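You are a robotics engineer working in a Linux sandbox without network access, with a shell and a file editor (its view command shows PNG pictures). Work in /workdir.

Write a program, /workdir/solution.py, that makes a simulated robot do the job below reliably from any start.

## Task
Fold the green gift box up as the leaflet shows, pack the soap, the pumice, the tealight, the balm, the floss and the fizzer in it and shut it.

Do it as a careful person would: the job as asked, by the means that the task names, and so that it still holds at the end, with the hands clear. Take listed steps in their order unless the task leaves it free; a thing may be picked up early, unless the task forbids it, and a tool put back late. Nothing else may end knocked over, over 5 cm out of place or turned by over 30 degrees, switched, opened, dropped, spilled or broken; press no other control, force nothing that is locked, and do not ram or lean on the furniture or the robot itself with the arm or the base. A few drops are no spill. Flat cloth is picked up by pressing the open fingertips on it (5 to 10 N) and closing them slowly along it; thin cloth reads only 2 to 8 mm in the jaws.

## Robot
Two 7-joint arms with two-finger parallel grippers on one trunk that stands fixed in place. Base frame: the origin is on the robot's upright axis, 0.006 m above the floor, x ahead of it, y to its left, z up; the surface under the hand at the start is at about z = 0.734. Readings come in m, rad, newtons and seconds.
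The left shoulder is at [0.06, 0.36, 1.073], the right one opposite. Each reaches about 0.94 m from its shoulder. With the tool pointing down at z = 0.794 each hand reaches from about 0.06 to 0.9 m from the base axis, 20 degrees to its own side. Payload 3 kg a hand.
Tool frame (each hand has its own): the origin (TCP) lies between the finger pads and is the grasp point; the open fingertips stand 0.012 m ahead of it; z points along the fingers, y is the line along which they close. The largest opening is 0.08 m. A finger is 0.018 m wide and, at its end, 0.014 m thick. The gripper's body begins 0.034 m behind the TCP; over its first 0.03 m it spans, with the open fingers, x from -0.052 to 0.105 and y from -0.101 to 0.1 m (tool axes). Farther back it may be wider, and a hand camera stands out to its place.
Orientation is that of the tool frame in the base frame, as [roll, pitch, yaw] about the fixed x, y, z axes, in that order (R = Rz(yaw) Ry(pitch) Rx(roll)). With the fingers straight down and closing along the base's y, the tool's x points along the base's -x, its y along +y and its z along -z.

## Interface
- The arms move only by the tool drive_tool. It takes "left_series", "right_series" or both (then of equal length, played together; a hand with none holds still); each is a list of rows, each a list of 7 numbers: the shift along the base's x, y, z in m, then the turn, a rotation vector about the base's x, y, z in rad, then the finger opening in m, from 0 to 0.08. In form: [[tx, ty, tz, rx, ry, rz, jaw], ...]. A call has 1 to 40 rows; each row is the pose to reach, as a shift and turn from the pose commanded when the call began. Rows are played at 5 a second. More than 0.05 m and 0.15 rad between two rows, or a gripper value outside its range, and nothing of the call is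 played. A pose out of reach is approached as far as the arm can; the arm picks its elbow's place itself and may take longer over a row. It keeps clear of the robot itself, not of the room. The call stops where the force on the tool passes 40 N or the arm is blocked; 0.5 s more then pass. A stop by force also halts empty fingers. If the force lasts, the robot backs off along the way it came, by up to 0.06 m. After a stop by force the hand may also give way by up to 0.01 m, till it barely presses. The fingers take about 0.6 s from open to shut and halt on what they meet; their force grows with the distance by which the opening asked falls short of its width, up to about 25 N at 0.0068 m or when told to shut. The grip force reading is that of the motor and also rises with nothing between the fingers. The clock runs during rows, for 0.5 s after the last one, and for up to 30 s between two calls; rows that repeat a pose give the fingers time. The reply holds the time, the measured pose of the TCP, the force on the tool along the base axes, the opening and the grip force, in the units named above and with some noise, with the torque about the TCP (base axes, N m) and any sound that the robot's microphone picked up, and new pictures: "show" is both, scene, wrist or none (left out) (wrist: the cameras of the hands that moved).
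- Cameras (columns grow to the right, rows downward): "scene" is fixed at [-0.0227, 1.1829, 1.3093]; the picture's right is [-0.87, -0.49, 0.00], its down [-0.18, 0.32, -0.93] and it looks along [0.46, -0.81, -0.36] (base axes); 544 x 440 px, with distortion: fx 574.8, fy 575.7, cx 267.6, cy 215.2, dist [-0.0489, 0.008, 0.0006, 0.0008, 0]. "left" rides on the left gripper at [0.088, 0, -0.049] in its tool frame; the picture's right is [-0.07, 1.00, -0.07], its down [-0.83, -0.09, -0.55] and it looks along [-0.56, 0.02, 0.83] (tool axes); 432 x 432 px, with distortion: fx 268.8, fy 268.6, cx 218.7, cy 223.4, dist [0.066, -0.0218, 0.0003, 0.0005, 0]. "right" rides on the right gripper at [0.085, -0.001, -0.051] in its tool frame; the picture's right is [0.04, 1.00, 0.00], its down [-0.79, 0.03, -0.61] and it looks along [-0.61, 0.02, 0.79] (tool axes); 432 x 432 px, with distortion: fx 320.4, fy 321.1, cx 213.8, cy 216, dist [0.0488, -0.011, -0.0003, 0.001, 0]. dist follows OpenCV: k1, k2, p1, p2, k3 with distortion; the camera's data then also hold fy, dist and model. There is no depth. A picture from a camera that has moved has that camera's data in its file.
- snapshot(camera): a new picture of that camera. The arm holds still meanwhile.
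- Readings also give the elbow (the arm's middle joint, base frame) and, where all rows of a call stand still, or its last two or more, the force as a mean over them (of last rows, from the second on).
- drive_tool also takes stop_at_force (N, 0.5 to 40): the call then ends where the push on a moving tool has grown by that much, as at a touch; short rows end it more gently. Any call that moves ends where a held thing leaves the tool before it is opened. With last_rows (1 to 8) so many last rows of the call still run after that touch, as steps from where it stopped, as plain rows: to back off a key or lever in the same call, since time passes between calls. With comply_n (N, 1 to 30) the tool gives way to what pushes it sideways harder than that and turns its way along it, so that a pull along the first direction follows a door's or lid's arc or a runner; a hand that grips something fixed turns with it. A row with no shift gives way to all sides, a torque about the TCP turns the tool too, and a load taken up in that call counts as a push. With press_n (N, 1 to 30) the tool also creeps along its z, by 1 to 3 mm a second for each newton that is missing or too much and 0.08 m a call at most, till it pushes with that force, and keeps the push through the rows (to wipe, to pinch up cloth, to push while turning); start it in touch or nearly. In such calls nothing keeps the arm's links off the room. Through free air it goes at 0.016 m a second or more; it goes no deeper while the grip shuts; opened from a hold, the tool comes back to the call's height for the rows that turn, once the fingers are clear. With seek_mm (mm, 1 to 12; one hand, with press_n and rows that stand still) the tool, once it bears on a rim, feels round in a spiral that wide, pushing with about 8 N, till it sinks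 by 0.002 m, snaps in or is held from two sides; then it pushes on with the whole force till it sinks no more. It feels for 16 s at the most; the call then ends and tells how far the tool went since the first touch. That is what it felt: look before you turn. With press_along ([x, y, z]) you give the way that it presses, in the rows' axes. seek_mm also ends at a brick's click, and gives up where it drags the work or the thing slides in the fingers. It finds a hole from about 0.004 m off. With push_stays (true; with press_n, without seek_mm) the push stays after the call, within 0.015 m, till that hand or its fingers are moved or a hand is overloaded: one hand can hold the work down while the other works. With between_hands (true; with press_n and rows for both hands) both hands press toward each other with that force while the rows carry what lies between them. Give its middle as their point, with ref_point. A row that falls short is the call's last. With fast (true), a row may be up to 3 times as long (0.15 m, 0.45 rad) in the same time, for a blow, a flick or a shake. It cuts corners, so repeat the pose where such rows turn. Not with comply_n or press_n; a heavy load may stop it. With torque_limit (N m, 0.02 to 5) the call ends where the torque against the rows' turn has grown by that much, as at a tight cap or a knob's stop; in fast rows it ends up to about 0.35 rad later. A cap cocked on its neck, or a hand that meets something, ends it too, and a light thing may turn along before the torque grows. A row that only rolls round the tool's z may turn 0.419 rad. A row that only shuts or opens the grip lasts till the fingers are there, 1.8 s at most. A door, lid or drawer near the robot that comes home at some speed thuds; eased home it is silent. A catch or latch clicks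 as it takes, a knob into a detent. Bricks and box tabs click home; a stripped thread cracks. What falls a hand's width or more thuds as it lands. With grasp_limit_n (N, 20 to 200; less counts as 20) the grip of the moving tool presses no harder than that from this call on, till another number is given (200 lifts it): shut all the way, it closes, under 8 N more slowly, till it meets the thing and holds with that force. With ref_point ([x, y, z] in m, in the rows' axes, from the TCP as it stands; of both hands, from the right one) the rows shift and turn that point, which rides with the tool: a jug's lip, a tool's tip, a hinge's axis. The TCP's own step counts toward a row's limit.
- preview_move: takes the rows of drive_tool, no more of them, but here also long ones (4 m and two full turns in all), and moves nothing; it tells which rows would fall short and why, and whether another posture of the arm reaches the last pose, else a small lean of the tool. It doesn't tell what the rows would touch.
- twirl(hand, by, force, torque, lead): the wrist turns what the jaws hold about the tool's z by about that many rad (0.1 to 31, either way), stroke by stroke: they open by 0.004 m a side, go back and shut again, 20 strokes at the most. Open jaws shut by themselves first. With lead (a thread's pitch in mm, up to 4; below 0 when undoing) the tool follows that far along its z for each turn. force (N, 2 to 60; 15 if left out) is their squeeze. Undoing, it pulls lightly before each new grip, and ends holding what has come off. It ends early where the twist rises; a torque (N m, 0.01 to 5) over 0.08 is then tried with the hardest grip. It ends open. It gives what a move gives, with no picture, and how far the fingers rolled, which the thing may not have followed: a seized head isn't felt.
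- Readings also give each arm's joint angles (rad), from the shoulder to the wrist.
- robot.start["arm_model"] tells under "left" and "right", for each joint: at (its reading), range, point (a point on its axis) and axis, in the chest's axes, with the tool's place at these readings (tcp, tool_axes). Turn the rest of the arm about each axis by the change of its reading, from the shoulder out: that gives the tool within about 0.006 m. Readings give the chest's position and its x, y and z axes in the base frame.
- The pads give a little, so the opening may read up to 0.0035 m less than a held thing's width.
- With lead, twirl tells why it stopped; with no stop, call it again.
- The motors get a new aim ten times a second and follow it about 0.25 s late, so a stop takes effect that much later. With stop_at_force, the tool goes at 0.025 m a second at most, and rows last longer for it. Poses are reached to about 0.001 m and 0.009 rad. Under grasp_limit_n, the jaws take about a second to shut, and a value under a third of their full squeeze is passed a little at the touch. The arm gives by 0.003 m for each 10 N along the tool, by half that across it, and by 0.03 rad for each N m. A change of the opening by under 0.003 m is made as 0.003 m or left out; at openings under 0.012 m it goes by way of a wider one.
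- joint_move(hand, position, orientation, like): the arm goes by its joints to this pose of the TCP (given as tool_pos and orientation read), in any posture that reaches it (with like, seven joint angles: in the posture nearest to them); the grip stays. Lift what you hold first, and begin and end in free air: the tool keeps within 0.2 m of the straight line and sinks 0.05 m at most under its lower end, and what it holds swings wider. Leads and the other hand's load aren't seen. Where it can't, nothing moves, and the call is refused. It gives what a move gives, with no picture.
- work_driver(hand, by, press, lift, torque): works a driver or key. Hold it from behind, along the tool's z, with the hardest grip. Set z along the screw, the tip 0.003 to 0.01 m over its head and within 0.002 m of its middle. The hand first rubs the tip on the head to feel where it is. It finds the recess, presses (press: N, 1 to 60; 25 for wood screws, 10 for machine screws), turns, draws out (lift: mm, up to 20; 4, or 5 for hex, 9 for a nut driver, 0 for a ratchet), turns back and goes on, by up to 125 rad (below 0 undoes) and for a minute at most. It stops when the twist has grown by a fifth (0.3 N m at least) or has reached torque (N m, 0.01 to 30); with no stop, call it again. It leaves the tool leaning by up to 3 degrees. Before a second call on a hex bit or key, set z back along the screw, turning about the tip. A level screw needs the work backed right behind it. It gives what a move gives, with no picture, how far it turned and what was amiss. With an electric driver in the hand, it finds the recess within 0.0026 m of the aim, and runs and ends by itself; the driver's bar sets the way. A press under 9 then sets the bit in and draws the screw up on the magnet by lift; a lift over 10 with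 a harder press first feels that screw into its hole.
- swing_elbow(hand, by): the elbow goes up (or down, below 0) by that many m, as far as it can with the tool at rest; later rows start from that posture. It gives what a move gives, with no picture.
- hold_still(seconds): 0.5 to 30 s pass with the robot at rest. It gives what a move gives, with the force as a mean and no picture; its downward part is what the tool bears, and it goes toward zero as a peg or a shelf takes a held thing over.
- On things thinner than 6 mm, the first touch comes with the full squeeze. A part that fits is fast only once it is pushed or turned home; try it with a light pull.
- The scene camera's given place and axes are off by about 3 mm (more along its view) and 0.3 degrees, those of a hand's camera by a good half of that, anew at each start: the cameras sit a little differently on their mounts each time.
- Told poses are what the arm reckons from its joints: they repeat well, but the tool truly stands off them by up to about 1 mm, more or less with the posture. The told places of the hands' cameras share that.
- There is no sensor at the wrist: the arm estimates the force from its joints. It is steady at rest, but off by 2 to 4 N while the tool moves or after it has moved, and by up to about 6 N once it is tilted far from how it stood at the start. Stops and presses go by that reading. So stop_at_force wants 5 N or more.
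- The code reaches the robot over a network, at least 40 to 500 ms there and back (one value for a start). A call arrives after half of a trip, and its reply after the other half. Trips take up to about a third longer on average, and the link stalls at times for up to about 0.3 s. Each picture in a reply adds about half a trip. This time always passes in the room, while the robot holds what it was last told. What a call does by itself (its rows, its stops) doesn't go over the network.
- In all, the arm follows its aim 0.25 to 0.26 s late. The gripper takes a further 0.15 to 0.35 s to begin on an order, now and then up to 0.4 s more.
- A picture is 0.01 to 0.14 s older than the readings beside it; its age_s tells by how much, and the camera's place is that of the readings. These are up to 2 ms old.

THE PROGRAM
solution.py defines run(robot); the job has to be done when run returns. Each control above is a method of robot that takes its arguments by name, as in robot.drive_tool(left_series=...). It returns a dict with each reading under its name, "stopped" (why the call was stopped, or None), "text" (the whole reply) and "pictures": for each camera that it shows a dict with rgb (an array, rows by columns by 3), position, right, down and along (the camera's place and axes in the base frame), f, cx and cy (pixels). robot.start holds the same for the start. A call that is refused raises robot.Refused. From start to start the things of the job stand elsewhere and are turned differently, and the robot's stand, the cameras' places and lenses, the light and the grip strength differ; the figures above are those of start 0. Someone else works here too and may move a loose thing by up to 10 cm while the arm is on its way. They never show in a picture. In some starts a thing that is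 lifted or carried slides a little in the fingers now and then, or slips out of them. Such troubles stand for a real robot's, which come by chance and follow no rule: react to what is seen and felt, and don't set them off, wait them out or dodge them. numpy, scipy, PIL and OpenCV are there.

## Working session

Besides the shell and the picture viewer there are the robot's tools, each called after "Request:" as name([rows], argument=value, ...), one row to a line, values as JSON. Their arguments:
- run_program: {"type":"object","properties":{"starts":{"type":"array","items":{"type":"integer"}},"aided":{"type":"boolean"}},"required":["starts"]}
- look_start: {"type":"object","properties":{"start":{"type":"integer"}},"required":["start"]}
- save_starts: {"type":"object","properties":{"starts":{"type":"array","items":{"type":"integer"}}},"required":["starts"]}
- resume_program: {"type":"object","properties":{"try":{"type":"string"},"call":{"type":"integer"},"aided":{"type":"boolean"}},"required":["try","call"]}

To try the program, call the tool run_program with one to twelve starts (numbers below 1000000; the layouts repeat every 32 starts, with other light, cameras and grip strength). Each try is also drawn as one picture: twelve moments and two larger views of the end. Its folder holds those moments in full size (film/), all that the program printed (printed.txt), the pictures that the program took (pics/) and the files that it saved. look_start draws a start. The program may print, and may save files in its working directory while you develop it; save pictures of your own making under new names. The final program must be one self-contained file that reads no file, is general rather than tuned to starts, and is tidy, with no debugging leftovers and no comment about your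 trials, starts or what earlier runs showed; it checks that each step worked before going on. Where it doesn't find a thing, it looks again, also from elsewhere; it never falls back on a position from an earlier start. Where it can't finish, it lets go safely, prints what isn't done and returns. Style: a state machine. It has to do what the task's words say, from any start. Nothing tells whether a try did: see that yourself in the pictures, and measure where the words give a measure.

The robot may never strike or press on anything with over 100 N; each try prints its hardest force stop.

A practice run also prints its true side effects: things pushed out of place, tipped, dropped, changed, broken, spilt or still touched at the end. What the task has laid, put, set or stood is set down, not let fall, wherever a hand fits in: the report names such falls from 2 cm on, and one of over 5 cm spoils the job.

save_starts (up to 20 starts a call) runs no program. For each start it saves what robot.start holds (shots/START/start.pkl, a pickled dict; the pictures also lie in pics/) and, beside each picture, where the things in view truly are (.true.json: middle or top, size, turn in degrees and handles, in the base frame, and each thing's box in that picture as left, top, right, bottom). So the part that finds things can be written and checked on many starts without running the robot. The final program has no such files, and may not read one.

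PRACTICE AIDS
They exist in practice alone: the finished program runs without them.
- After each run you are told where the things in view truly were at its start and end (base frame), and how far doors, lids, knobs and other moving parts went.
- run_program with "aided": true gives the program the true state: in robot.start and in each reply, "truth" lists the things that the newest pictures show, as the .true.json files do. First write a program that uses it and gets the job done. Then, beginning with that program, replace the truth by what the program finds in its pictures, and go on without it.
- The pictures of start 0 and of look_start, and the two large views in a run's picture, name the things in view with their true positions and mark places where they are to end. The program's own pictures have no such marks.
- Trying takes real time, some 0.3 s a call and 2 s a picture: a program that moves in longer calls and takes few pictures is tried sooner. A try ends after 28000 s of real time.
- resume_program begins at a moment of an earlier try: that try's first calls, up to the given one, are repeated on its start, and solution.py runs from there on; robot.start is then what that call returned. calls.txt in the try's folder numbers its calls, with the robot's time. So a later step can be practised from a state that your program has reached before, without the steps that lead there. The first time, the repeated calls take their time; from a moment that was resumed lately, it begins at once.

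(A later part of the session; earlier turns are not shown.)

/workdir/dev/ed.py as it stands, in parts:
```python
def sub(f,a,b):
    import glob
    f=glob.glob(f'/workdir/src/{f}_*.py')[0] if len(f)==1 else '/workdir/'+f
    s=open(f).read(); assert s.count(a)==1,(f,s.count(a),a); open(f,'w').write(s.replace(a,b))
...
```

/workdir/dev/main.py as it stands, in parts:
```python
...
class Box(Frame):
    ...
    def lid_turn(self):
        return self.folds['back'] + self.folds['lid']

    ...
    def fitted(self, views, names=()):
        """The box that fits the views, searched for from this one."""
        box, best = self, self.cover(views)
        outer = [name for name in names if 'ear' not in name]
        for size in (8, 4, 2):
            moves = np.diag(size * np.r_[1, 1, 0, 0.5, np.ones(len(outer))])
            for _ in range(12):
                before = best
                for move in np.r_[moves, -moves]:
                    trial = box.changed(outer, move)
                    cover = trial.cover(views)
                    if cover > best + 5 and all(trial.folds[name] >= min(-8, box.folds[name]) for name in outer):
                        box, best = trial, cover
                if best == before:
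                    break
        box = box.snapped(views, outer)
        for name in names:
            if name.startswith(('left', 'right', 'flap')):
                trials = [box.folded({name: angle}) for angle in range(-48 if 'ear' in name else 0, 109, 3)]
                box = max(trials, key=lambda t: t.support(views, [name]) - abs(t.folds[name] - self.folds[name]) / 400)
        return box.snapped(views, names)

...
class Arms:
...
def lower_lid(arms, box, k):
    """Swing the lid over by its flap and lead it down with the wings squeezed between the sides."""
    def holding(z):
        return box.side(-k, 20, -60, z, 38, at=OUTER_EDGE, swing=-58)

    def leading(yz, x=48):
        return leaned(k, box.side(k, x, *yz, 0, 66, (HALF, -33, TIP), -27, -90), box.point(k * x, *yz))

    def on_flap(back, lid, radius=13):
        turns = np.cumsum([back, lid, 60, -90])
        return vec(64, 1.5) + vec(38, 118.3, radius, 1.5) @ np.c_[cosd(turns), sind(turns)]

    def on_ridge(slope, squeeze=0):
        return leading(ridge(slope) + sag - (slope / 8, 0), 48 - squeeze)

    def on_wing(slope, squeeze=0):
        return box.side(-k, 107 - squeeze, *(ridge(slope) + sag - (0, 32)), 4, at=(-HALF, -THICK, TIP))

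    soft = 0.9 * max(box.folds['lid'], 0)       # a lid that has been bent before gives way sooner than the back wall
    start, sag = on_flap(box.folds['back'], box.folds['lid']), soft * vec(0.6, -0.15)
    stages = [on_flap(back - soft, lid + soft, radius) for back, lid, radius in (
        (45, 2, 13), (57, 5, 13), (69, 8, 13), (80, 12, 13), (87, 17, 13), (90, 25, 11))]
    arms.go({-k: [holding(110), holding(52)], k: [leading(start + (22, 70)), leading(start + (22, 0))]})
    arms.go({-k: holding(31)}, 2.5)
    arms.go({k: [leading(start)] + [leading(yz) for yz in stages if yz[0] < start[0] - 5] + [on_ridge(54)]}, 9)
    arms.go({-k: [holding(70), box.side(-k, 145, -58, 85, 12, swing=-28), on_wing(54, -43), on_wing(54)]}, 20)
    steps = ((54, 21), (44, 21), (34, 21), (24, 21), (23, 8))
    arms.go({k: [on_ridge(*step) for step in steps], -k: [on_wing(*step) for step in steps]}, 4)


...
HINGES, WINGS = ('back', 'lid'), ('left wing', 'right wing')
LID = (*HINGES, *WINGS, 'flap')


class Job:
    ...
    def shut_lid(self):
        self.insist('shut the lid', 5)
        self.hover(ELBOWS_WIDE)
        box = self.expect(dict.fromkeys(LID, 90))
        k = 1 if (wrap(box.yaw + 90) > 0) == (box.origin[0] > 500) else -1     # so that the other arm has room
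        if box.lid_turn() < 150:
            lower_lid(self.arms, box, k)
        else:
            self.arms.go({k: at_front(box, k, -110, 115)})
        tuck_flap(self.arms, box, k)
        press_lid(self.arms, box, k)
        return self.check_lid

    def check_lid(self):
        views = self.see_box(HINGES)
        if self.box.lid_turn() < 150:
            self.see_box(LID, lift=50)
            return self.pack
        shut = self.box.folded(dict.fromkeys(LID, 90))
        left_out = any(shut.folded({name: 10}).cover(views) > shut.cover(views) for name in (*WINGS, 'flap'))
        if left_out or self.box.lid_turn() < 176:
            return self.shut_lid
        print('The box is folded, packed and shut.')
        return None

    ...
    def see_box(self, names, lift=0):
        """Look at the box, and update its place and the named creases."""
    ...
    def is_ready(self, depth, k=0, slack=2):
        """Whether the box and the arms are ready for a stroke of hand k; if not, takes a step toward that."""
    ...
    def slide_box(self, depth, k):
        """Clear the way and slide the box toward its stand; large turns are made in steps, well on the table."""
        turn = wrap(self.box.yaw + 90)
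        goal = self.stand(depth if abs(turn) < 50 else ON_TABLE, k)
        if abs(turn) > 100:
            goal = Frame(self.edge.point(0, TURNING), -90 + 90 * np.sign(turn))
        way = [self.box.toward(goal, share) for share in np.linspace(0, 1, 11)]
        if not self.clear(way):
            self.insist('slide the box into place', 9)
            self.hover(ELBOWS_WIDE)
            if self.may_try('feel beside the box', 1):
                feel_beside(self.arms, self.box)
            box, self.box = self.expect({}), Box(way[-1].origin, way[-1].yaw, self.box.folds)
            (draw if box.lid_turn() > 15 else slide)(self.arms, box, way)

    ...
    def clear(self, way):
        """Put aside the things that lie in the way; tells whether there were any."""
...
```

```bash
cd /workdir && cat src/c_things.py src/d_arms.py src/f_handling.py
```

```text
# ---------------------------------------------------------------- seeing the things

@dataclass
class Kind:
    size: tuple         # length, width, height
    corner: float       # radius of the corners seen from above; None for an oval or a disc
    rim: tuple          # log(red / green) and log(green / blue) near the rim, and how far each strays
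    core: tuple = None  # the same for a label in the middle


KINDS = {'soap': Kind((54, 36, 18), 3, (0.31, -0.09, 0.14, 0.14)),
         'pumice': Kind((56, 37, 19.3), None, (0, -0.02, 0.1, 0.11)),
         'tealight': Kind((38, 38, 16), None, (0.03, 0.09, 0.1, 0.13)),
         'balm': Kind((43, 43, 18.3), None, (-0.5, -0.47, 0.42, 0.28)),
         'floss': Kind((46.3, 40.2, 17.2), 5, (0, 0.02, 0.11, 0.14), (-0.58, -0.03, 0.3, 0.18)),
         'fizzer': Kind((42, 42, 19), None, (0.11, 0.92, 0.16, 0.42))}
GOOD_MATCH, GOOD_OUTLINE = 0.42, 0.6
FACES = ((0, 1, 2), (0, 2, 1), (1, 2, 0))   # which sizes lie along, across and upright: flat, on edge, on end


@dataclass
class Thing:
    name: str
    place: np.ndarray   # the middle of its foot
    yaw: float = 0.0    # the direction of its length
    scale: float = 1.0
    face: tuple = FACES[0]
    plain: bool = False     # known by its outline alone, as when it lies upside down
    score: float = 0.0

    @property
    def size(self):
        return np.take(KINDS[self.name].size, self.face) * vec(self.scale, self.scale, 1)

    @property
    def flat(self):
        return self.face == FACES[0]

    @property
    def round(self):
        return self.size[0] == self.size[1]

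    def outline(self, count=48):
        """Evenly spread points round its foot, and the normals there."""
        half, corner = self.size[:2] / 2, KINDS[self.name].corner if self.flat else 3
        turn = np.arange(1, 362, 2)
        ring = np.c_[cosd(turn), sind(turn)]
        ring = ring * half if corner is None else np.sign(ring) * (half - corner) + corner * ring
        way = np.r_[0, np.cumsum(np.linalg.norm(np.diff(ring, axis=0), axis=1))]
        marks = (np.arange(count) + 0.5) * way[-1] / count
        before, after = (np.column_stack([np.interp(marks + by, way, values) for values in ring.T]) @ rz(self.yaw).T[:2]
                         for by in (-0.3, 0.3))
        return self.place + (before + after) / 2, np.cross(unit(after - before), (0, 0, 1))

    def distance(self, points):
        """How far the points lie outside of it, seen from above."""
        ring, normals = self.outline(24)
        return np.max(points @ normals.T - np.sum(ring * normals, 1), -1)

    def contrast(self, view):
        """How well the view shows the outline of its top and the near side of its foot."""
        ring, normals = self.outline()
        near = np.clip(3 * np.sum(unit(view.eye - ring) * normals, 1), 0, 0.7)
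        points, normals = np.r_[ring + (0, 0, self.size[2]), ring], np.r_[normals, normals]
        inner, outer = view.project(points - 1.4 * normals), view.project(points + 0.6 * normals)
        rise = np.column_stack([read(image, inner) - read(image, outer) for image in np.moveaxis(view.colour, 2, 0)])
        sharp = np.tanh(np.linalg.norm(rise * WEIGHTS, axis=1) / 0.5) * view.shows(outer)
        return np.mean(sharp * np.r_[np.ones(len(ring)), near])

    def snapped(self, views, scale=None):
        """The thing moved onto the sharpest outline close by, and scaled to it unless its scale is given."""
        def moved(by):
            return replace(self, place=self.place + (*by[:2], 0), yaw=self.yaw + 3 * by[2],
                           scale=scale or np.clip(1 + 0.03 * by[3], 0.9, 1.1))

        def misfit(by):
            return -sum(moved(by).contrast(view) for view in views)

        start = min(itertools.product(range(-6, 7, 2), range(-6, 7, 2), [0], (-1.2, 1.2)), key=misfit)
        options = {'initial_simplex': start + np.eye(5, 4, -1), 'xatol': 0.05, 'fatol': 1e-3}
        return moved(minimize(misfit, start, method='Nelder-Mead', options=options).x)


def room_among(things, points):
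    """The least distance from each set of points to any of the things."""
    return np.min([thing.distance(points).min(-1) for thing in things] + [np.full(points.shape[:-2], 99)], 0)


class Patch:
    """A square of a view, laid out at the height of a thing's top."""

    def __init__(self, view, middle, reach, height=18, cell=2.0):
        xs, ys = (np.arange(at - reach, at + reach, cell) for at in middle[:2])
        self.places = np.dstack([*np.meshgrid(xs, ys, indexing='ij'), np.full((len(xs), len(ys)), middle[2])])
        self.cell, self.pad = cell, int(40 / cell)
        image, self.known = view.plan(view.colour, xs, ys, middle[2] + height)
        self.colour = cv2.GaussianBlur(image, (0, 0), 0.8)
        dx, dy = np.gradient(self.colour * np.float32(WEIGHTS), cell, axis=(0, 1))
        rises = [np.linalg.norm(dx * cosd(angle) + dy * sind(angle), axis=2) for angle in range(0, 180, 15)]
        self.sharp = [self.padded(np.tanh(np.maximum(across - along, 0) / 0.05))
                      for across, along in zip(rises, rises[6:] + rises[:6])]

    def padded(self, image):
        return np.pad(np.float32(image * self.known), self.pad)

    def mean(self, images, offsets):
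        """For each cell, the mean of the images at these offsets from it."""
        cells = np.round(offsets[:, :2] / self.cell).astype(int) + self.pad
        rows, columns = self.known.shape
        return sum(image[i:i + rows, j:j + columns] for image, (i, j) in zip(images, cells)) / len(cells)

    def tint(self, hue):
        """How well each cell has this colour, from 0 to 1."""
        stray = np.sum(((self.colour[..., 1:] - hue[:2]) / hue[2:]) ** 2, 2)
        return self.padded(1 / (1 + (stray / 2.5) ** 2))

    def is_beside(self, things):
        return room_among(things, self.places[:, :, None]) > 0

    def is_free(self, things):
        """Which cells show neither these things nor the green card."""
        return self.is_beside(things) & (self.colour[..., 1] > -0.15)

    def search(self, name, allowed, face=None):
        """The best match among the allowed cells: lying flat and in its colours, or else by this face's outline."""
        kind = KINDS[name]
        best = model = Thing(name, np.zeros(3), face=face or FACES[0], plain=bool(face))
        rim, core = self.tint(kind.rim), self.tint(kind.core or kind.rim)
        for yaw, scale in itertools.product([0] if model.round else range(0, 180, 10), (0.95, 1.01, 1.07)):
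            ring, normals = replace(model, yaw=yaw, scale=scale).outline(32)
            turns = np.round(np.degrees(np.arctan2(normals[:, 1], normals[:, 0])) / 15).astype(int) % 12
            score = self.mean([self.sharp[turn] for turn in turns], ring) ** 2 * allowed
            if face is None:
                score *= self.mean([rim] * 16, 0.82 * ring[::2]) * self.mean([core] * 8, 0.4 * ring[::4])
            cell = np.unravel_index(score.argmax(), score.shape)
            if score[cell] > best.score:
                best = replace(model, place=self.places[cell], yaw=yaw, score=score[cell])
        return best


def best_match(name, patches, allowed, face=None):
    return max((patch.search(name, cells, face) for patch, cells in zip(patches, allowed)), key=lambda thing: thing.score)


def find_things(patches, is_allowed):
    """The things that these patches show, by name; a place goes to the thing that matches it best."""
    allowed, found = [is_allowed(patch.places) for patch in patches], {}
    matches = [best_match(name, patches, allowed) for name in KINDS]
    while matches and (best := max(matches, key=lambda thing: thing.score)).score > GOOD_MATCH:
        found[best.name] = best
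        allowed = [cells & (np.linalg.norm(patch.places - best.place, axis=2) > 30) for patch, cells in zip(patches, allowed)]
        matches = [thing if np.linalg.norm(thing.place - best.place) > 30 else best_match(thing.name, patches, allowed)
                   for thing in matches if thing is not best]
    return found


def find_fallen(name, views, floor, others):
    """A thing in the first view that may lie aslant, on top of others, upside down or on its edge; or None."""
    matches = []
    for face, rise in [(None, rise) for rise in (0, 9, 18)] + [(face, 0) for face in FACES]:
        patch = Patch(views[0], floor + (0, 0, rise), 150, KINDS[name].size[face[2] if face else 2])
        allowed = patch.is_free(others) if face else patch.is_beside([other for other in others if other.plain])
        match = patch.search(name, allowed, face)
        if match.score > (GOOD_OUTLINE if face else GOOD_MATCH):
            matches.append(match.snapped(views))
    return max(matches, key=lambda thing: np.sqrt(thing.score) * sum(map(thing.contrast, views)), default=None)


# ---------------------------------------------------------------- moving

# Joint angles with the hand 420 and 670 from the shoulder. Wide elbows keep the wrists apart and off their
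# straight position while both hands work on the box; with the elbows up, a hand turns and reaches farthest.
ELBOWS_WIDE = vec(-63, 55, 101, 145, -61, 67, -11), vec(-31, 57, 72, 94, -56, 73, -38)
ELBOWS_UP = vec(25, -12, 10, 150, 0, 40, -55), vec(18, 28, 5, 98, 0, 54, -65)


class Arms:
    """Both arms, known by their sides k, and the pose that each was last told."""

    def __init__(self, robot):
        self.robot, self.reply, self.sounds, self.postures = robot, robot.start, '', ELBOWS_UP
        self.load = None    # while a thing is carried: the hand, the thing and the pose in which it was taken
        self.camera_errors, self.wide_errors = dict.fromkeys(SIDE, np.zeros(6)), dict.fromkeys(SIDE, np.zeros(3))
        self.aim = dict.fromkeys(SIDE, pose((0, 0, 0), jaw=80))
        self.aim = {k: self.measured(k) for k in SIDE}
        views = {k: View(robot.start['pictures'][side], self.aim[k]) for k, side in SIDE.items()}
        self.mounts = {k: ((views[k].eye - q[:3]) @ axes(q), axes(q).T @ views[k].axes) for k, q in self.aim.items()}

    def error(self, k):
        return self.wide_errors[k] * (self.postures is ELBOWS_WIDE)

    def correct(self, k, error):
        """Note that, with wide elbows, the hand stands this far from where it is reckoned to."""
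        self.wide_errors[k], self.aim[k] = self.wide_errors[k] + error, shifted(self.aim[k], error)

    def measured(self, k):
        place, turn, width = (np.asarray(self.reply[f'{SIDE[k]}_{name}']) for name in ('tool_pos', 'orientation', 'width'))
        turn = Rotation.from_euler('xyz', turn).as_matrix()
        return np.r_[1000 * place + self.error(k), angles(turn, self.aim[k][3]), 1000 * width]

    def held_up(self, k):
        """How far something keeps the hand above its aim."""
        return self.measured(k)[2] - self.aim[k][2]

    def facing(self, k, eye, target, down=(1, 0, 0)):
        """The pose in which the hand's camera looks from `eye` at `target`."""
        along = unit(np.subtract(target, eye))
        right = unit(np.cross(down, along))
        place, camera_axes = self.mounts[k]
        return pose(eye, *angles(np.c_[right, np.cross(along, right), along] @ camera_axes.T, 180), 80, place)

    def rows(self, stages, step, turn):
        rows = [self.aim]
        for goals in stages:
            last = rows[-1]
            ways = [np.abs(q - last[k]) for k, q in goals.items()]
            count = int(max(max(np.linalg.norm(w[:3]) / step, np.hypot(w[3] + w[5], w[4]) / turn) for w in ways) - 1e-6) + 1
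            rows += [{k: opened(last[k] + (q - last[k]) * n / count, q[6]) for k, q in goals.items()}
                     for n in range(1, count + 1)]
        return rows[1:]

    def go(self, paths, step=30, turn=8, wait=0, **options):
        """Lead the hands through their poses together, by `step` mm and `turn` degrees a row at most."""
        paths = {k: np.atleast_2d(path) for k, path in paths.items()}
        rows = self.rows([{k: path[min(i, len(path) - 1)] for k, path in paths.items()}
                          for i in range(max(map(len, paths.values())) + wait)], step, turn)
        while rows:
            aims = dict(self.aim)
            try:
                self.play(rows[:40], options)
                rows = rows[40:]
            except Trouble as trouble:
                slip = re.search(r'row (\d+).*left the tool', str(trouble))
                if self.load or not slip:       # card may slide from between the fingers, a thing may not
                    raise
                rows = self.rows([aims | row for row in rows[int(slip[1]) - 1:]], step, turn)

    def play(self, rows, options):
        def change(start, q):
            turn = Rotation.from_matrix(axes(q) @ axes(start).T).as_rotvec()
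            return np.r_[(q - start)[:3] / 1000, turn, q[6] / 1000].tolist()

        series = {f'{SIDE[k]}_series': [change(self.aim[k], row[k]) for row in rows] for k in rows[0]}
        self.order('drive_tool', rows[-1], **series, **options)

    def order(self, control, goals, **arguments):
        try:
            self.reply = getattr(self.robot, control)(**arguments)
        except self.robot.Refused as refusal:
            raise Trouble(refusal) from None
        self.aim.update(goals)
        self.sounds += str(self.reply.get('heard', ''))
        if self.reply['stopped'] or 'out of reach' in self.reply['text']:
            self.aim = {k: opened(self.measured(k), self.aim[k][6]) for k in SIDE}
            raise Trouble(self.reply['stopped'] or 'a pose is out of reach')

    def travel(self, goals, z, **options):
        """Rise to this height, cross over and come down on the goals."""
        self.go({k: [raised(self.aim[k], z), raised(goal, z), goal] for k, goal in goals.items()}, 36, **options)

    def settle(self, goals, z, postures=None):
        """Travel to goals that lie in free air, and there take up these postures or regain the last ones."""
        with suppress(Trouble):
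            self.travel(goals, z)
        postures = self.postures = postures or self.postures
        for k, q in goals.items():
            like = postures[0] + (postures[1] - postures[0]) * (np.linalg.norm(from_shoulder(k, q)) - 420) / 250
            off = np.degrees(self.reply[f'{SIDE[k]}_joint angles']) - like
            if abs(off[1]) > 8 or np.abs(off).max() > 30 or not np.allclose(self.aim[k][:6], q[:6]):
                self.take_posture(k, q, like)

    def take_posture(self, k, q, like):
        """Go to the pose by the joints; where the arm finds no way, change the posture by halves."""
        place, turn = (q[:3] - self.error(k)) / 1000, Rotation.from_matrix(axes(q)).as_euler('xyz')
        for share in (1, 1, 0.5, 1, 0.5, 1):
            joints = share * np.radians(like) + (1 - share) * np.asarray(self.reply[f'{SIDE[k]}_joint angles'])
            with suppress(Trouble):
                self.order('joint_move', {k: opened(q, self.aim[k][6])}, hand=SIDE[k], position=place.tolist(),
                           orientation=turn.tolist(), like=joints.tolist())
                if share == 1:
                    return
        raise Trouble(f'the {SIDE[k]} arm finds no way into its posture')

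    def look(self, sides=SIDE):
        pictures = {k: self.robot.snapshot(camera=SIDE[k])['pictures'][SIDE[k]] for k in sides}
        return [View(pictures[k], self.measured(k), self.error(k)).corrected(self.camera_errors[k]) for k in sides]


# ---------------------------------------------------------------- handling the things

SLOTS = {'soap': (-5, -21, 179), 'pumice': (-54, -12, 62), 'tealight': (51, 37, 133),   # x, y and the jaws' line,
         'balm': (-41, 32, 159), 'floss': (49, -16, 44), 'fizzer': (6, 33, 135)}        # with room for the fingers
GRIP_HEIGHT = 6     # of the fingertips above a thing's foot


def fingers(q, rise=0):
    return np.r_[finger(q, -1, rise), finger(q, 1, rise)]


def room_for_fingers(box, points):
    """The least distance from each set of points to the upper edges of the open box's walls and back ears."""
    x, y, _ = np.moveaxis(box.local(points), -1, 0)
    return np.min([89 - abs(x), y + 55.5, 80 - y, np.maximum(44 - abs(x), 59.5 - y)], (0, -1))


def room_for_lid(box, points):
    """The least distance from each set of points to where the wings, the flap and the back wall go."""
    x, y, _ = np.moveaxis(box.local(points), -1, 0)
    return np.min([85 - abs(x), y + 52.3, 59.5 - y], (0, -1))


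def is_inside(box, places):
    x, y, _ = np.moveaxis(box.local(places), -1, 0)
    return (box.folds['front'] > 60) & (abs(x) < 91) & (-64 < y) & (y < 90)


def width_of(thing, heading):
    return np.ptp(thing.outline()[0] @ rz(heading)[:, 1])


def choose_grip(k, thing, others, box, failed):
    """The best pose in which to take the thing: across it, with room for the fingers and the camera; or None."""
    ahead = 180 + np.degrees(np.arctan2(*from_shoulder(k, thing.place)[1::-1]))
    tips, choices = thing.place + (0, 0, GRIP_HEIGHT), []
    neighbours = [other for other in others if other.place[2] + other.size[2] > tips[2] - 2]
    for turn, play in itertools.product(range(0, 360, 10 if thing.round else 90), (18, 8)):
        heading = ahead + 45 * k + wrap(thing.yaw + turn - ahead - 45 * k)
        width = width_of(thing, heading)
        q = leaned(k, pose(tips, heading, jaw=width + play), tips)
        q = shifted(q, (0, 0, max(0, thing.place[2] + 3 - fingers(q)[:, 2].min())))
        at_rim = fingers(q, np.clip(box.origin[2] + 35 - tips[2], 0, 26))
        walls = (room_for_fingers(box, at_rim) if is_inside(box, thing.place) else
                 box.distance(at_rim).min() if box.is_begun() else 99)
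        camera = q[:3] + np.array([(105, y, -31) for y in (-15, 0, 15)]) @ axes(q).T
        height = camera[:, 2].min() - thing.place[2]
        room = min(8, walls, room_among(neighbours, fingers(q, 12)), height - 8, max(height - 22, room_among(others, camera)))
        bite = thing.place[2] + thing.size[2] - fingers(opened(q, width))[:, 2].max()
        tried = any(np.linalg.norm(miss[:3] - q[:3]) < 8 and abs(wrap(miss[3] - q[3], 180)) < 25 for miss in failed)
        if walls > -5 and not tried and abs(heading - ahead - 45 * k) < 150:
            choices.append((room + bite / 2 + (play - width) / 4 - abs(heading - 180 - 45 * k) / 60, q))
    return max(choices, key=lambda choice: choice[0])[1] if choices else None


def choose_slot(thing, others, box):
    """The thing as it is to lie in the box: near its slot, or else wherever it and the fingers have room."""
    x, y, line = SLOTS[thing.name]
    near = itertools.product(np.arange(x - 6, x + 7), np.arange(y - 6, y + 7))
    places = np.array([box.point(*xy, 3) for xy in (*near, *itertools.product(range(-68, 69, 4), range(-36, 45, 4)))])
    off = np.linalg.norm(places - box.point(x, y, 3), axis=1)
    choices = []
    for turn in range(-90, 90, 6):
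        laid = replace(thing, place=np.zeros(3), yaw=box.yaw + line + 90 + turn)
        q = pose((0, 0, GRIP_HEIGHT), laid.yaw, jaw=laid.size[1])
        ring, low, high = (places[:, None] + points for points in (laid.outline(24)[0], fingers(q, 8), fingers(q, 26)))
        room = np.minimum(room_among(others, ring), room_for_lid(box, ring))
        room = np.min([room, room_for_fingers(box, high), np.maximum(room_among(others, low), room - 8)], 0)
        score = np.minimum(room, 4) - 3 * np.tanh((off + abs(turn) / 3) / 9)
        choices.append((score.max(), turn, replace(laid, place=places[score.argmax()], score=room[score.argmax()])))
    return max(choices)[2]


def lift_way(box, k, place):
    """Where a carried thing's foot passes between this place and the box's side, clear of walls and lid."""
    x, y, _ = box.local(place)
    if not box.is_begun():
        return [box.point(x, y, 32)]
    if abs(x) < 150 and y < 90:
        return [box.point(x, y, 48), box.point(k * 140, 0, 48)]
    return [box.point(x, y, 32)] + [box.point(k * max(k * x, 240), y, 32), box.point(k * 240, 20, 32)] * int(y > 20)


def set_down(arms, k, goal, play):
    """Lower the held thing until it stands, a little aside if it lands on a rim, and open the jaws by `play`."""
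    for aside in (0, 3.5, -3.5):
        low = shifted(goal, aside * axes(goal)[:, 0] - (0, 0, 0.5))
        above = raised(low, arms.aim[k][2] + 3 * bool(aside))
        try:
            arms.go({k: [raised(arms.aim[k], above[2]), above, low]}, 5, stop_at_force=8)
        except Trouble:
            arms.go({k: opened(arms.aim[k], 0)}, wait=1)
        width = arms.measured(k)[6]
        if width < 10:
            raise Trouble('the thing has left the fingers')
        if arms.measured(k)[2] < goal[2] + 9:
            arms.go({k: opened(arms.aim[k], width + play)}, wait=3)
            return
    raise Trouble('something is under the thing')


def nudge(arms, k, way, tip_over):
    """Press the fingertips on the thing under them and draw it this way; then push it over, if it is to be."""
    with suppress(Trouble):
        arms.go({k: shifted(arms.aim[k], (0, 0, -28))}, 2, stop_at_force=7)
    q = opened(arms.measured(k), 0)
    stages = [(0, -1.5), (1, -1.5)] + [(1, 8), (0, 8), (0, -7), (1.8, -7)] * tip_over
    arms.go({k: [shifted(q, share * way + (0, 0, up)) for share, up in stages]}, 4, stop_at_force=22)
    arms.go({k: shifted(arms.aim[k], (0, 0, 60))}, 15)
```

```bash
cd /workdir && cat dev/use dev/mk dev/s dev/ed.py dev/shim.py dev/exp3.py; cat solution.py
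```

```text
#!/bin/bash
cd /workdir; dev/mk
printf "import sys; sys.path.insert(0,'/workdir/dev')\nimport shim\ndef run(robot): shim.run(robot,%s)\n" "$1" > solution.py
cd dev; python -c "import shim"
#!/bin/bash
cd /workdir; cat src/[a-z]_*.py > dev/main.py
#!/usr/bin/env python3
# short log: only unusual lines.  s [n runs | run names]
import sys,os,re
R='/workdir/runs/'; a=sys.argv[1:] or ['1']; ds=sorted(os.listdir(R))
ds=ds[-int(a[0]):] if len(a[0])<3 else [d for d in ds if d[:3] in a]
for d in ds:
    print('==',d); out=[]
    for l in open(R+d+'/log.txt'):
        if 'roll_front' in l and 'LEFT' in l: continue
        l=l.rstrip(); m=re.search(r'> (\w+) (\d+) t\d+  box sup ([\d.]+)(?: err \[\s*(\S+)\s+(\S+)\s*\] (\S+))? at',l)
        if m:
            bad=float(m[3])<.68 or m[4] and (max(abs(float(m[4])),abs(float(m[5])))>3.5 or abs(float(m[6]))>1.5) or any(abs(int(x)-int(y))>(30 if n in('to','in','fl') else 14) for n,x,y in re.findall(r'(\w+) (-?\d+)/(-?\d+)',l)) or m[1]=='check_lid'
            out.append('\n'+l+'\n' if bad else ''.join(re.findall(r'\[-?1 err [^]]*\]\]',l))+m[2]); continue
        m=re.search(r'  (\w+) (-?1)? F (\d+) (\d+) ?(.*)$',l)
        if m:
            if m[1]!='set_down' or max(int(m[3]),int(m[4]))>6: out.append(''.join(re.findall(r'> \w+ (\d+) ',l))+m[1].upper()[:6]+(m[2] or '')+(f'(F{m[3]},{m[4]})' if max(int(m[3]),int(m[4]))>24 or m[1]=='set_down' else '')+(f'={m[5]}' if m[5] else ''))
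            continue
        m=re.match(r'  slot .* room (\S+)',l)
        if m and float(m[1])>1: continue
        if l.startswith('  saw') or l.startswith('  in:'):
            ps=re.findall(r'(\w+) ([\d.]+) e\[\s*(\S+)\s+(\S+)\s*\]([^;]*)',l)
            bad=[' '.join(p) for p in ps if float(p[1])<.45 or max(abs(float(p[2])),abs(float(p[3])))>3.5 or 'TILT' in p[4] or '(' in p[4] or re.search(r'r(-\d+|0)\b',p[4])]
            if l.startswith('  saw'): out.append(l[6:10])
            if bad: out.append('{'+';'.join(bad)+'}')
            continue
        l=l.replace('; the commanded pose is now the measured one','').replace(' (the readings are from after the stop)','').replace('the force on the tool passed its limit','F').replace('> find_box 0 t0','').replace("'",'')
        out.append('click' if 'click' in l else '\n'+l[:260]+'\n')
    print(re.sub(r'\n *\n','\n',' '.join(out)).strip())
def sub(f,a,b):
    import glob
    f=glob.glob(f'/workdir/src/{f}_*.py')[0] if len(f)==1 else '/workdir/'+f
    s=open(f).read(); assert s.count(a)==1,(f,s.count(a),a); open(f,'w').write(s.replace(a,b))
def between(f,a,b,new):
    import glob
    f=glob.glob(f'/workdir/src/{f}_*.py')[0] if len(f)==1 else '/workdir/'+f
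    s=open(f).read(); i=s.index(a); j=s.index(b,i+1); open(f,'w').write(s[:i]+new+s[j:])
import sys,pickle,os,time,traceback
import main
from main import *
np.set_printoptions(precision=1,suppress=True,linewidth=220)
NAME={'front wall':'front','wall top':'top','inner wall':'inner','back wall':'back','lid flap':'flap','left lid wing':'left wing','right lid wing':'right wing'}
def ab(n): return ''.join(w[0] for w in n.split()) if ' ' in n else n[:2]
class Done(BaseException): pass
class Spy:
    def __init__(s,r,n=0):
        s.r=r; s.n=n; s.T={}; s.fresh={}; s.Refused=r.Refused; s.start=r.start; s.peak={'left':0,'right':0}; s.note(r.start); s.det=open('detail.txt','w',buffering=1); s.where=''
    def note(s,o):
        s.t=o.get('time') or s.__dict__.get('t',0)
        for t in o.get('truth') or []:
            n=t['name'].replace('green gift box ','').replace('green gift ',''); n=NAME.get(n,n); s.T[n]=s.fresh[n]=t
    def __getattr__(s,name):
        def f(**kw):
            s.n+=1; o=getattr(s.r,name)(**kw); s.note(o)
            if name!='snapshot':
                for h in s.peak: s.peak[h]=max(s.peak[h],np.linalg.norm(o[h+'_wrist_force']))
                if 'left the tool' in str(o['stopped']): print('   LEFT',s.n,s.where)
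                if 'heard' in o: print('   heard',s.n,o['heard'])
                if 'out of reach' in o['text']: print('   REACH',s.n,[l for l in o['text'].split('\n') if 'out of reach' in l])
            return o
        return f
def run(robot,until=None,resume=None,film=(),stop_on_trouble=False,margin=False):
    sys.stdout=open('log.txt','w',buffering=1)
    assert bool(resume)==(robot.start['time']>0),'wrong tool'
    if resume:
        D=pickle.load(open(f'/workdir/runs/{resume[0]}/states.pkl','rb'))[resume[1]]; spy=Spy(robot,resume[1])
        job=Job.__new__(Job); job.fallen=set(); job.failed_grips=[]; job.__dict__.update(pickle.loads(D['job'])); job.arms=Arms.__new__(Arms); job.arms.__dict__.update(pickle.loads(D['arms'])); job.arms.robot=spy; job.arms.reply=robot.start; job.arms.load=None; job.arms.postures=ELBOWS_WIDE if job.arms.postures[0][0]<0 else ELBOWS_UP
    else: spy=Spy(robot); job=Job(spy)
    states={}; looks=[]
    def truthline():
        b=spy.T.get('box'); return ' '.join(f"{ab(n)}{t['now']:.0f}" for n,t in spy.fresh.items() if 'now' in t and abs(t['now'])>1.5)+(f" {b['centre']} {b['yaw']} {b['tilt']}" if b else '')
    def wrapstate(name):
        f=getattr(Job,name)
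        def g(self):
            if name==until: raise Done
            states[spy.n]=dict(state=name,job=pickle.dumps({k:v for k,v in self.__dict__.items() if k not in('arms','first_views')}),arms=pickle.dumps({k:v for k,v in self.arms.__dict__.items() if k not in('robot','reply','seen')}))
            print(f'> {name} {spy.n} t{spy.t:.0f}',end=''); return f(self)
        g.__name__=name; setattr(Job,name,g)
    for n in STATES:
        if hasattr(Job,n): wrapstate(n)
    def after(owner,name,post):
        f=getattr(owner,name)
        def g(*a,**k):
            pre=job.box; r=f(*a,**k); post(r,pre,*a); return r
        setattr(owner,name,g)
    def sawbox(views,pre,self,names=(),*a):
        b=self.box; t=spy.T.get('box'); s=f'  box sup {b.support(views):.2f}'
        s+=f" err {(b.origin-1000*np.array(t['centre']))[:2]} {wrap(b.yaw-t['yaw']):.1f}" if t else ''
        print(s,'at',self.edge.local(b.origin)[:2].round(),f'{wrap(b.yaw-self.edge.yaw):.0f}',' '.join(f"{ab(n)} {b.folds[n]:.0f}"+(f"/{spy.T[n]['now']:.0f}" if n in spy.fresh else '') for n in PANELS if n in names))
    after(Job,'see_box',sawbox)
    look=Arms.look
    def lookx(self,sides=SIDE):
        pics=[]; snap=spy.snapshot; n0=spy.n; old=spy.fresh; spy.fresh={}
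        def sn(camera): o=snap(camera=camera); pics.append((o['pictures'][camera],self.measured(-1 if camera=='left' else 1))); return o
        spy.snapshot=sn; r=look(self,sides); del spy.snapshot
        if pics: looks.append(dict(n=spy.n,by=sys._getframe(1).f_code.co_name,hands=[q for p,q in pics],sides=list(sides),box=job.box,unchanged=job.unchanged,errors=self.camera_errors,shifts={k:self.error(k) for k in SIDE},things=dict(job.things),T=dict(spy.T),fresh=list(spy.fresh),table=job.table,names=sys._getframe(1).f_locals.get('names'),thing=sys._getframe(1).f_locals.get('thing') or sys._getframe(2).f_locals.get('name')))
        else: spy.fresh=old
        return r
    Arms.look=lookx
    def err(t):
        u=spy.T.get(t.name)
        return f"{t.name[:4]} {t.score:.2f}"+(f" e{(t.place-1000*np.array(u['centre']))[:2]}"+('' if t.round else f" {wrap(t.yaw-u['yaw'],180):.0f}")+f" w{t.size[1]-1000*u['size'][1]:.0f}"+(f" TILT{u['tilt']}" if u['tilt']>2 else '') if u else f' {t.place[:2].round()}')
    after(Job,'see_thing',lambda t,*a:print('  saw',err(t),(t.face,round(t.place[2]-job.table)) if t.plain or t.place[2]>job.table+4 else ''))
    after(Job,'see_contents',lambda r,*a:r and print('  in:',*[err(t)+f' r{room_for_lid(job.box,t.outline()[0]):.0f};' for t in ([r[n] for n in KINDS if n in r][-1 if len(r)<6 else 0:])]))
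    after(main,'choose_slot',lambda t,*a:print('  slot',job.box.local(t.place)[:2]-SLOTS[t.name][:2],f'room {t.score:.1f}'))
    after(Job,'feel_table',lambda r,*a:print(f'  table {job.table:.1f}',spy.T['box']['foot_top_z'] if spy.T else '',job.edge.origin[0],round(job.edge.yaw,1),[f'{t.score:.2f}' for t in job.things.values()]))
    after(Arms,'correct',lambda r,pre,self,k,e:print(f' [{k} err {self.wide_errors[k]}]',end=''))
    def stroke(owner,name):
        f=getattr(owner,name)
        def g(*a,**k):
            spy.peak={'left':0,'right':0}; spy.where=name
            try: r=f(*a,**k)
            finally: spy.where=''
            print(f'  {name}',a[2] if len(a)>2 and isinstance(a[2],int) else '',f"F {spy.peak['left']:.0f} {spy.peak['right']:.0f}",'' if r is None else np.round(r,1)); return r
        setattr(owner,name,g)
    for n in STROKES:
        if hasattr(main,n): stroke(main,n)
    play=Arms.play
    def playx(self,rows,options):
        if spy.where in film: spy.fresh={}; options=dict(options,show='both')
        try: play(self,rows,options)
        finally: print(spy.n,sys._getframe(2).f_code.co_name,sys._getframe(2).f_lineno,*[f"|{(self.measured(k)-self.aim[k])[:3]} F{np.round(self.reply[h+'_wrist_force']).astype(int)} w{self.measured(k)[6]:.1f} q{np.degrees(self.reply[h+'_joint angles']).round().astype(int).tolist()}" for k,h in SIDE.items()],truthline() if spy.where in film else '',file=spy.det)
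        if margin and spy.where:
            d=(self.aim[1]-self.aim[-1])[:3]*(1,1,0)
            if np.linalg.norm(d)<200:
                spy.n+=1; o=robot.preview_move(left_series=[[0,-0.002*i,0,0,0,0,self.aim[-1][6]/1000] for i in range(1,21)]); t=o['text'] if isinstance(o,dict) else str(o)
                if 'meet' in t: print('     margin',sys._getframe(2).f_code.co_name,sys._getframe(2).f_lineno,t[:130].replace('\n',' '),np.round(self.reply['left_elbow'],2).tolist(),np.round(self.reply['right_elbow'],2).tolist())
    Arms.play=playx
    if stop_on_trouble:
        let_go=Job.let_go; count=[0]
        def lg(self):
            spy.fresh={}; [spy.snapshot(camera=c) for c in ('scene',)]; self.arms.look(); print('  at',spy.n,truthline()); count[0]+=1
            if count[0]>=stop_on_trouble: raise Done
            let_go(self)
        Job.let_go=lg
    if resume: Job.find_box=getattr(Job,D['state'])
    try: job.run()
    except Done: pass
    except Exception: traceback.print_exc(file=sys.stdout)
    print('end',spy.n,round(spy.t),'cpu',round(time.process_time()))
    pickle.dump(states,open('states.pkl','wb')); pickle.dump(looks,open('looks.pkl','wb'))
STATES='find_box feel_table check_cameras check_hands raise_sides turn_ears fold_front seat_tabs crease_lid pack shut_lid check_lid'.split()
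STROKES='feel_beside slide draw raise_side fold_ears roll_front lock_front crease_wing crease_flap lower_lid tuck_flap press_lid set_down'.split()
import shim,main,sys
from main import *
N=[0]; go=Arms.go; SPIN=[0]
def g(self,paths,step=30,*a,**kw):
    f=sys._getframe(1)
    if f.f_code.co_name=='lower_lid' and step==4 and not N[0]:
        N[0]=1; L=f.f_locals; k=L['k']; go(self,{k:[L['on_ridge'](s,-6) for s in (44,34,25)],-k:L['on_wing'](54,-43)},4,wait=10); raise Trouble('on purpose')
    go(self,paths,step,*a,**kw)
Arms.go=g
lg=Job.let_go
def let(self):
    lg(self)
    if SPIN[0]:
        b=self.box; g=Frame(b.point(-60*np.sign(SPIN[0]),40),b.yaw+SPIN[0]); SPIN[0]=0; self.hover(); draw(self.arms,b,[b.toward(g,s) for s in np.linspace(0,1,11)])
Job.let_go=let
import sys; sys.path.insert(0,'/workdir/dev')
import shim,exp3; exp3.SPIN[0]=35
def run(robot): shim.run(robot,resume=('077_start135',417),film=('lower_lid','tuck_flap','draw'))
```

```bash
cd /workdir && for d in runs/077* runs/075* runs/074*; do echo $d; grep lower_lid $d/detail.txt | tail -1 | sed 's/ q\[[^]]*\]//g'; done; grep -E "lower_lid|tuck_flap" runs/080_start135/detail.txt | sed 's/ q\[[^]]*\]//g' | head -20
```

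```text
runs/077_start103
475 lower_lid 980 |[-0.4 -0.3 -0.1] F[-1  1  0] w65.9 |[ 0.  -0.2  0.5] F[-2  1 -1] w0.0 rw86 lw89 rs89 ls91 fl57 to92 li67 in87 fr89 rbe90 [0.479, 0.01, 0.743] -84.0 0
runs/077_start127
419 lower_lid 980 |[ 0.5  0.2 -0. ] F[ 2 -2 -1] w66.3 |[-0.2 -0.3  0.2] F[-1  2 -2] w0.0 rw87 lw90 rs90 fl57 ls92 to89 li66 fr89 lbe90 rbe90 ba91 [0.458, 0.011, 0.742] -84.0 0
runs/077_start135
423 lower_lid 980 |[0.2 0.1 0.2] F[ 0 -1  1] w66.0 |[-0.1 -0.1  0. ] F[ 0  1 -3] w0.0 rw86 lw89 rs89 ls92 fl57 to90 li67 in88 fr89 rbe90 lbe90 [0.473, 0.009, 0.743] -84.0 0
runs/077_start167
408 lower_lid 980 |[-0.2 -0.5  0.2] F[ 3 -1  2] w66.0 |[ 0.3 -0.2  0.2] F[1 0 0] w0.0 rw87 lw89 rs90 lfe90 fl57 ls91 to94 li66 in85 fr89 [0.47, 0.012, 0.743] -84.0 0
runs/075_start103
483 lower_lid 980 |[ 0.4 -0.   0.3] F[0 1 0] w0.0 |[ 0.2 -0.4  0.5] F[-2  1 -2] w65.9 
runs/075_start106
366 lower_lid 980 |[ 0.4  0.4 -0.5] F[ 0 -1  1] w65.8 |[-0.4  0.5  0.1] F[0 2 1] w0.0 
runs/075_start129
389 lower_lid 980 |[-0.3  0.   0.1] F[1 2 0] w0.0 |[-0.  -0.2 -0. ] F[ 0  2 -1] w65.8 
runs/075_start163
456 lower_lid 980 |[-0.1  0.1  0.2] F[ 0  1 -1] w66.0 |[ 0.2  0.2 -0.2] F[-1  2 -1] w0.0 
runs/075_start197
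380 lower_lid 980 |[ 0.  -0.1  0.5] F[-1 -1 -2] w0.0 |[-0.2  0.2 -0. ] F[ 0  1 -2] w66.2 
runs/075_start232
404 lower_lid 980 |[ 0.1 -0.2  0.1] F[1 1 1] w65.9 |[ 0.3 -0.5  0. ] F[0 0 1] w0.0 
runs/075_start267
406 lower_lid 980 |[ 0.1  0.3 -0.2] F[ 0 -1  0] w0.0 |[0.5 0.1 0.5] F[1 2 3] w66.2 
runs/075_start96
435 lower_lid 980 |[ 0.2 -0.4  0.5] F[-1  0 -1] w0.0 |[0.3 0.4 0.4] F[-1  3  1] w66.3 
runs/074_start66
390 lower_lid 980 |[ 0.2 -0.4  1. ] F[-2  0  1] w66.2 |[-0.1  0.1  0. ] F[ 1  0 -1] w0.0 
runs/074_start68
408 lower_lid 980 |[ 0.3 -0.1 -0.3] F[ 0 -2  2] w0.0 |[-0.5  0.6  0.6] F[0 2 1] w65.9 
runs/074_start87
380 lower_lid 980 |[-0.1 -0.1  0.3] F[ 1 -2  3] w66.2 |[0.3 0.6 0.1] F[1 0 3] w0.0 
runs/074_start88
385 lower_lid 980 |[-0.4  0.1 -0.1] F[ 0 -2  1] w0.0 |[0.8 0.7 0.4] F[0 2 1] w66.0 
runs/074_start90
365 lower_lid 980 |[0.2 0.5 0. ] F[ 0 -2  0] w0.0 |[-0.1  0.1  0.8] F[2 3 3] w66.1 
runs/074_start91
393 lower_lid 980 |[0.2 0.4 0.3] F[ 3 -2  1] w0.0 |[-0.4 -0.1 -0.1] F[ 0 -1  1] w66.1 
runs/074_start92
386 lower_lid 980 |[-0.2 -0.1 -0.4] F[-2  0 -1] w65.5 |[ 0.1 -0.1  0. ] F[ 0  0 -1] w0.0 
runs/074_start95
421 lower_lid 980 |[ 0.1 -0.2 -0.2] F[0 1 1] w65.9 |[-0.2  0.4  0.4] F[ 1  1 -2] w0.0 
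```

```bash
cd /workdir/dev && python - <<'E'
from ed import *
sub('e',"-k: [on_wing(*step) for step in steps]}, 4)","-k: [on_wing(*step) for step in steps]}, 4, stop_at_force=15)")
sub('g',"""        if box.lid_turn() < 150:
            lower_lid""","""        if box.lid_turn() < WINGS_IN:
            lower_lid""")
sub('g',"""        if self.box.lid_turn() < 150:
            self.see_box(LID, lift=50)
            return self.pack
""","""        if self.box.lid_turn() < WINGS_IN:
            self.see_box(LID, lift=50)
            return self.shut_lid if self.is_ready(ON_TABLE, slack=5) else self.check_lid
""")
sub('g',"""LID = (*HINGES, *WINGS, 'flap')
""","""LID = (*HINGES, *WINGS, 'flap')
WINGS_IN = 125      # how far the lid has turned once its wings are between the sides
""")
sub('g',"        if not self.clear(way):\n","        if 'pack the things' not in self.to_do or not self.clear(way):\n")
sub('b',"if cover > best + 5 and all(trial.folds[name] >= min(-8, box.folds[name]) for name in outer):",
 "if cover > best + 5 and all(abs(trial.folds[n] - 52) <= max(60, abs(box.folds[n] - 52)) for n in outer):")
E
cd /workdir; dev/use "resume=('077_start135',417),film=('lower_lid','tuck_flap','draw')"; sed -i "s/^import shim/import shim,exp3; exp3.SPIN[0]=35/" solution.py; cat solution.py
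```

```text
import sys; sys.path.insert(0,'/workdir/dev')
import shim,exp3; exp3.SPIN[0]=35
def run(robot): shim.run(robot,resume=('077_start135',417),film=('lower_lid','tuck_flap','draw'))
```

Request:
resume_program(try="077_start135", call=417, aided=true)

```text
start 135: the program ran to its end; ended at 1078 s after 132 calls; force stops 0; side effects: none; picture: runs/081_start135/film.png
truly, at the start (base frame, m): green gift box middle [0.568, 0.012, 0.743], turned -111.0 degrees; soap middle [0.749, 0.186, 0.751], turned 145.0 degrees; green gift box inside top [0.57, 0.011, 0.745], turned -111.0 degrees; pumice middle [0.395, 0.244, 0.751], turned 177.0 degrees; tealight middle [0.528, -0.158, 0.75], turned 146.0 degrees; balm middle [0.608, -0.187, 0.751], turned -88.0 degrees; floss middle [0.455, -0.206, 0.75], turned -57.0 degrees; fizzer middle [0.449, 0.308, 0.752], turned 121.0 degrees; green gift box right back ear middle [0.606, -0.12, 0.743], turned to 0.0 degrees (shut 90.0, open 0.0); green gift box right side middle [0.529, -0.092, 0.743], turned to 0.0 degrees (shut 90.0, open 0.0); green gift box right lid wing middle [0.686, -0.14, 0.743], turned to 0.0 degrees (shut 90.0, open 0.0); green gift box right front ear middle [0.45, -0.062, 0.743], turned to 0.0 degrees (shut 90.0, open 0.0); green gift box back wall middle [0.646, -0.017, 0.743], turned to -0.0 degrees (shut 90.0, open 0.0); green gift box lid middle [0.719, -0.045, 0.743], turned to -0.0 degrees (shut 90.0, open 0.0); green gift box front wall middle [0.49, 0.041, 0.743], turned to -0.0 degrees (shut 90.0, open 0.0); green gift box wall top middle [0.469, 0.049, 0.743], turned to -0.0 degrees (shut 90.0, open 0.0)
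truly, at the end (base frame, m): green gift box middle [0.445, 0.018, 0.743], turned -89.0 degrees; soap middle [0.424, 0.02, 0.754], turned 179.0 degrees; green gift box inside top [0.447, 0.018, 0.745], turned -89.0 degrees; pumice middle [0.43, 0.069, 0.754], turned -118.0 degrees; tealight middle [0.482, -0.035, 0.753], turned 54.0 degrees; balm middle [0.48, 0.058, 0.754], turned -149.0 degrees; floss middle [0.428, -0.034, 0.753], turned -136.0 degrees; fizzer middle [0.48, 0.01, 0.755], turned 125.0 degrees; green gift box right lid wing middle [0.531, -0.076, 0.833], turned to 56.5 degrees (shut 90.0, open 0.0); green gift box left lid wing middle [0.53, 0.113, 0.833], turned to 56.1 degrees (shut 90.0, open 0.0); green gift box lid flap middle [0.536, 0.019, 0.897], turned to 57.2 degrees (shut 90.0, open 0.0); green gift box lid middle [0.542, 0.019, 0.83], turned to 37.9 degrees (shut 90.0, open 0.0); green gift box right back ear middle [0.507, -0.051, 0.761], turned to 87.8 degrees (shut 90.0, open 0.0); green gift box left side middle [0.444, 0.109, 0.763], turned to 92.0 degrees (shut 90.0, open 0.0); green gift box left back ear middle [0.506, 0.088, 0.761], turned to 87.8 degrees (shut 90.0, open 0.0); green gift box right side middle [0.446, -0.073, 0.763], turned to 92.0 degrees (shut 90.0, open 0.0)
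truly, parts that move: green gift box right back ear turns from 90 (shut) to 0 (open) degrees: 0 at the start, 0 to 88.8 on the way, 87.8 at the end; green gift box right side turns from 90 (shut) to 0 (open) degrees: 0 at the start, 0 to 92.1 on the way, 92 at the end; green gift box right lid wing turns from 90 (shut) to 0 (open) degrees: 0 at the start, 0 to 93.2 on the way, 56.5 at the end; green gift box right front ear turns from 90 (shut) to 0 (open) degrees: 0 at the start, 0 to 89.5 on the way, 89.5 at the end; green gift box back wall turns from 90 (shut) to 0 (open) degrees: -0 at the start, -0 to 66.4 on the way, 46.7 at the end; green gift box lid turns from 90 (shut) to 0 (open) degrees: -0 at the start, -0.4 to 68 on the way, 37.9 at the end; green gift box front wall turns from 90 (shut) to 0 (open) degrees: -0 at the start, -0 to 89.4 on the way, 89.2 at the end; green gift box wall top turns from 90 (shut) to 0 (open) degrees: -0 at the start, -0 to 92.1 on the way, 92.1 at the end
```

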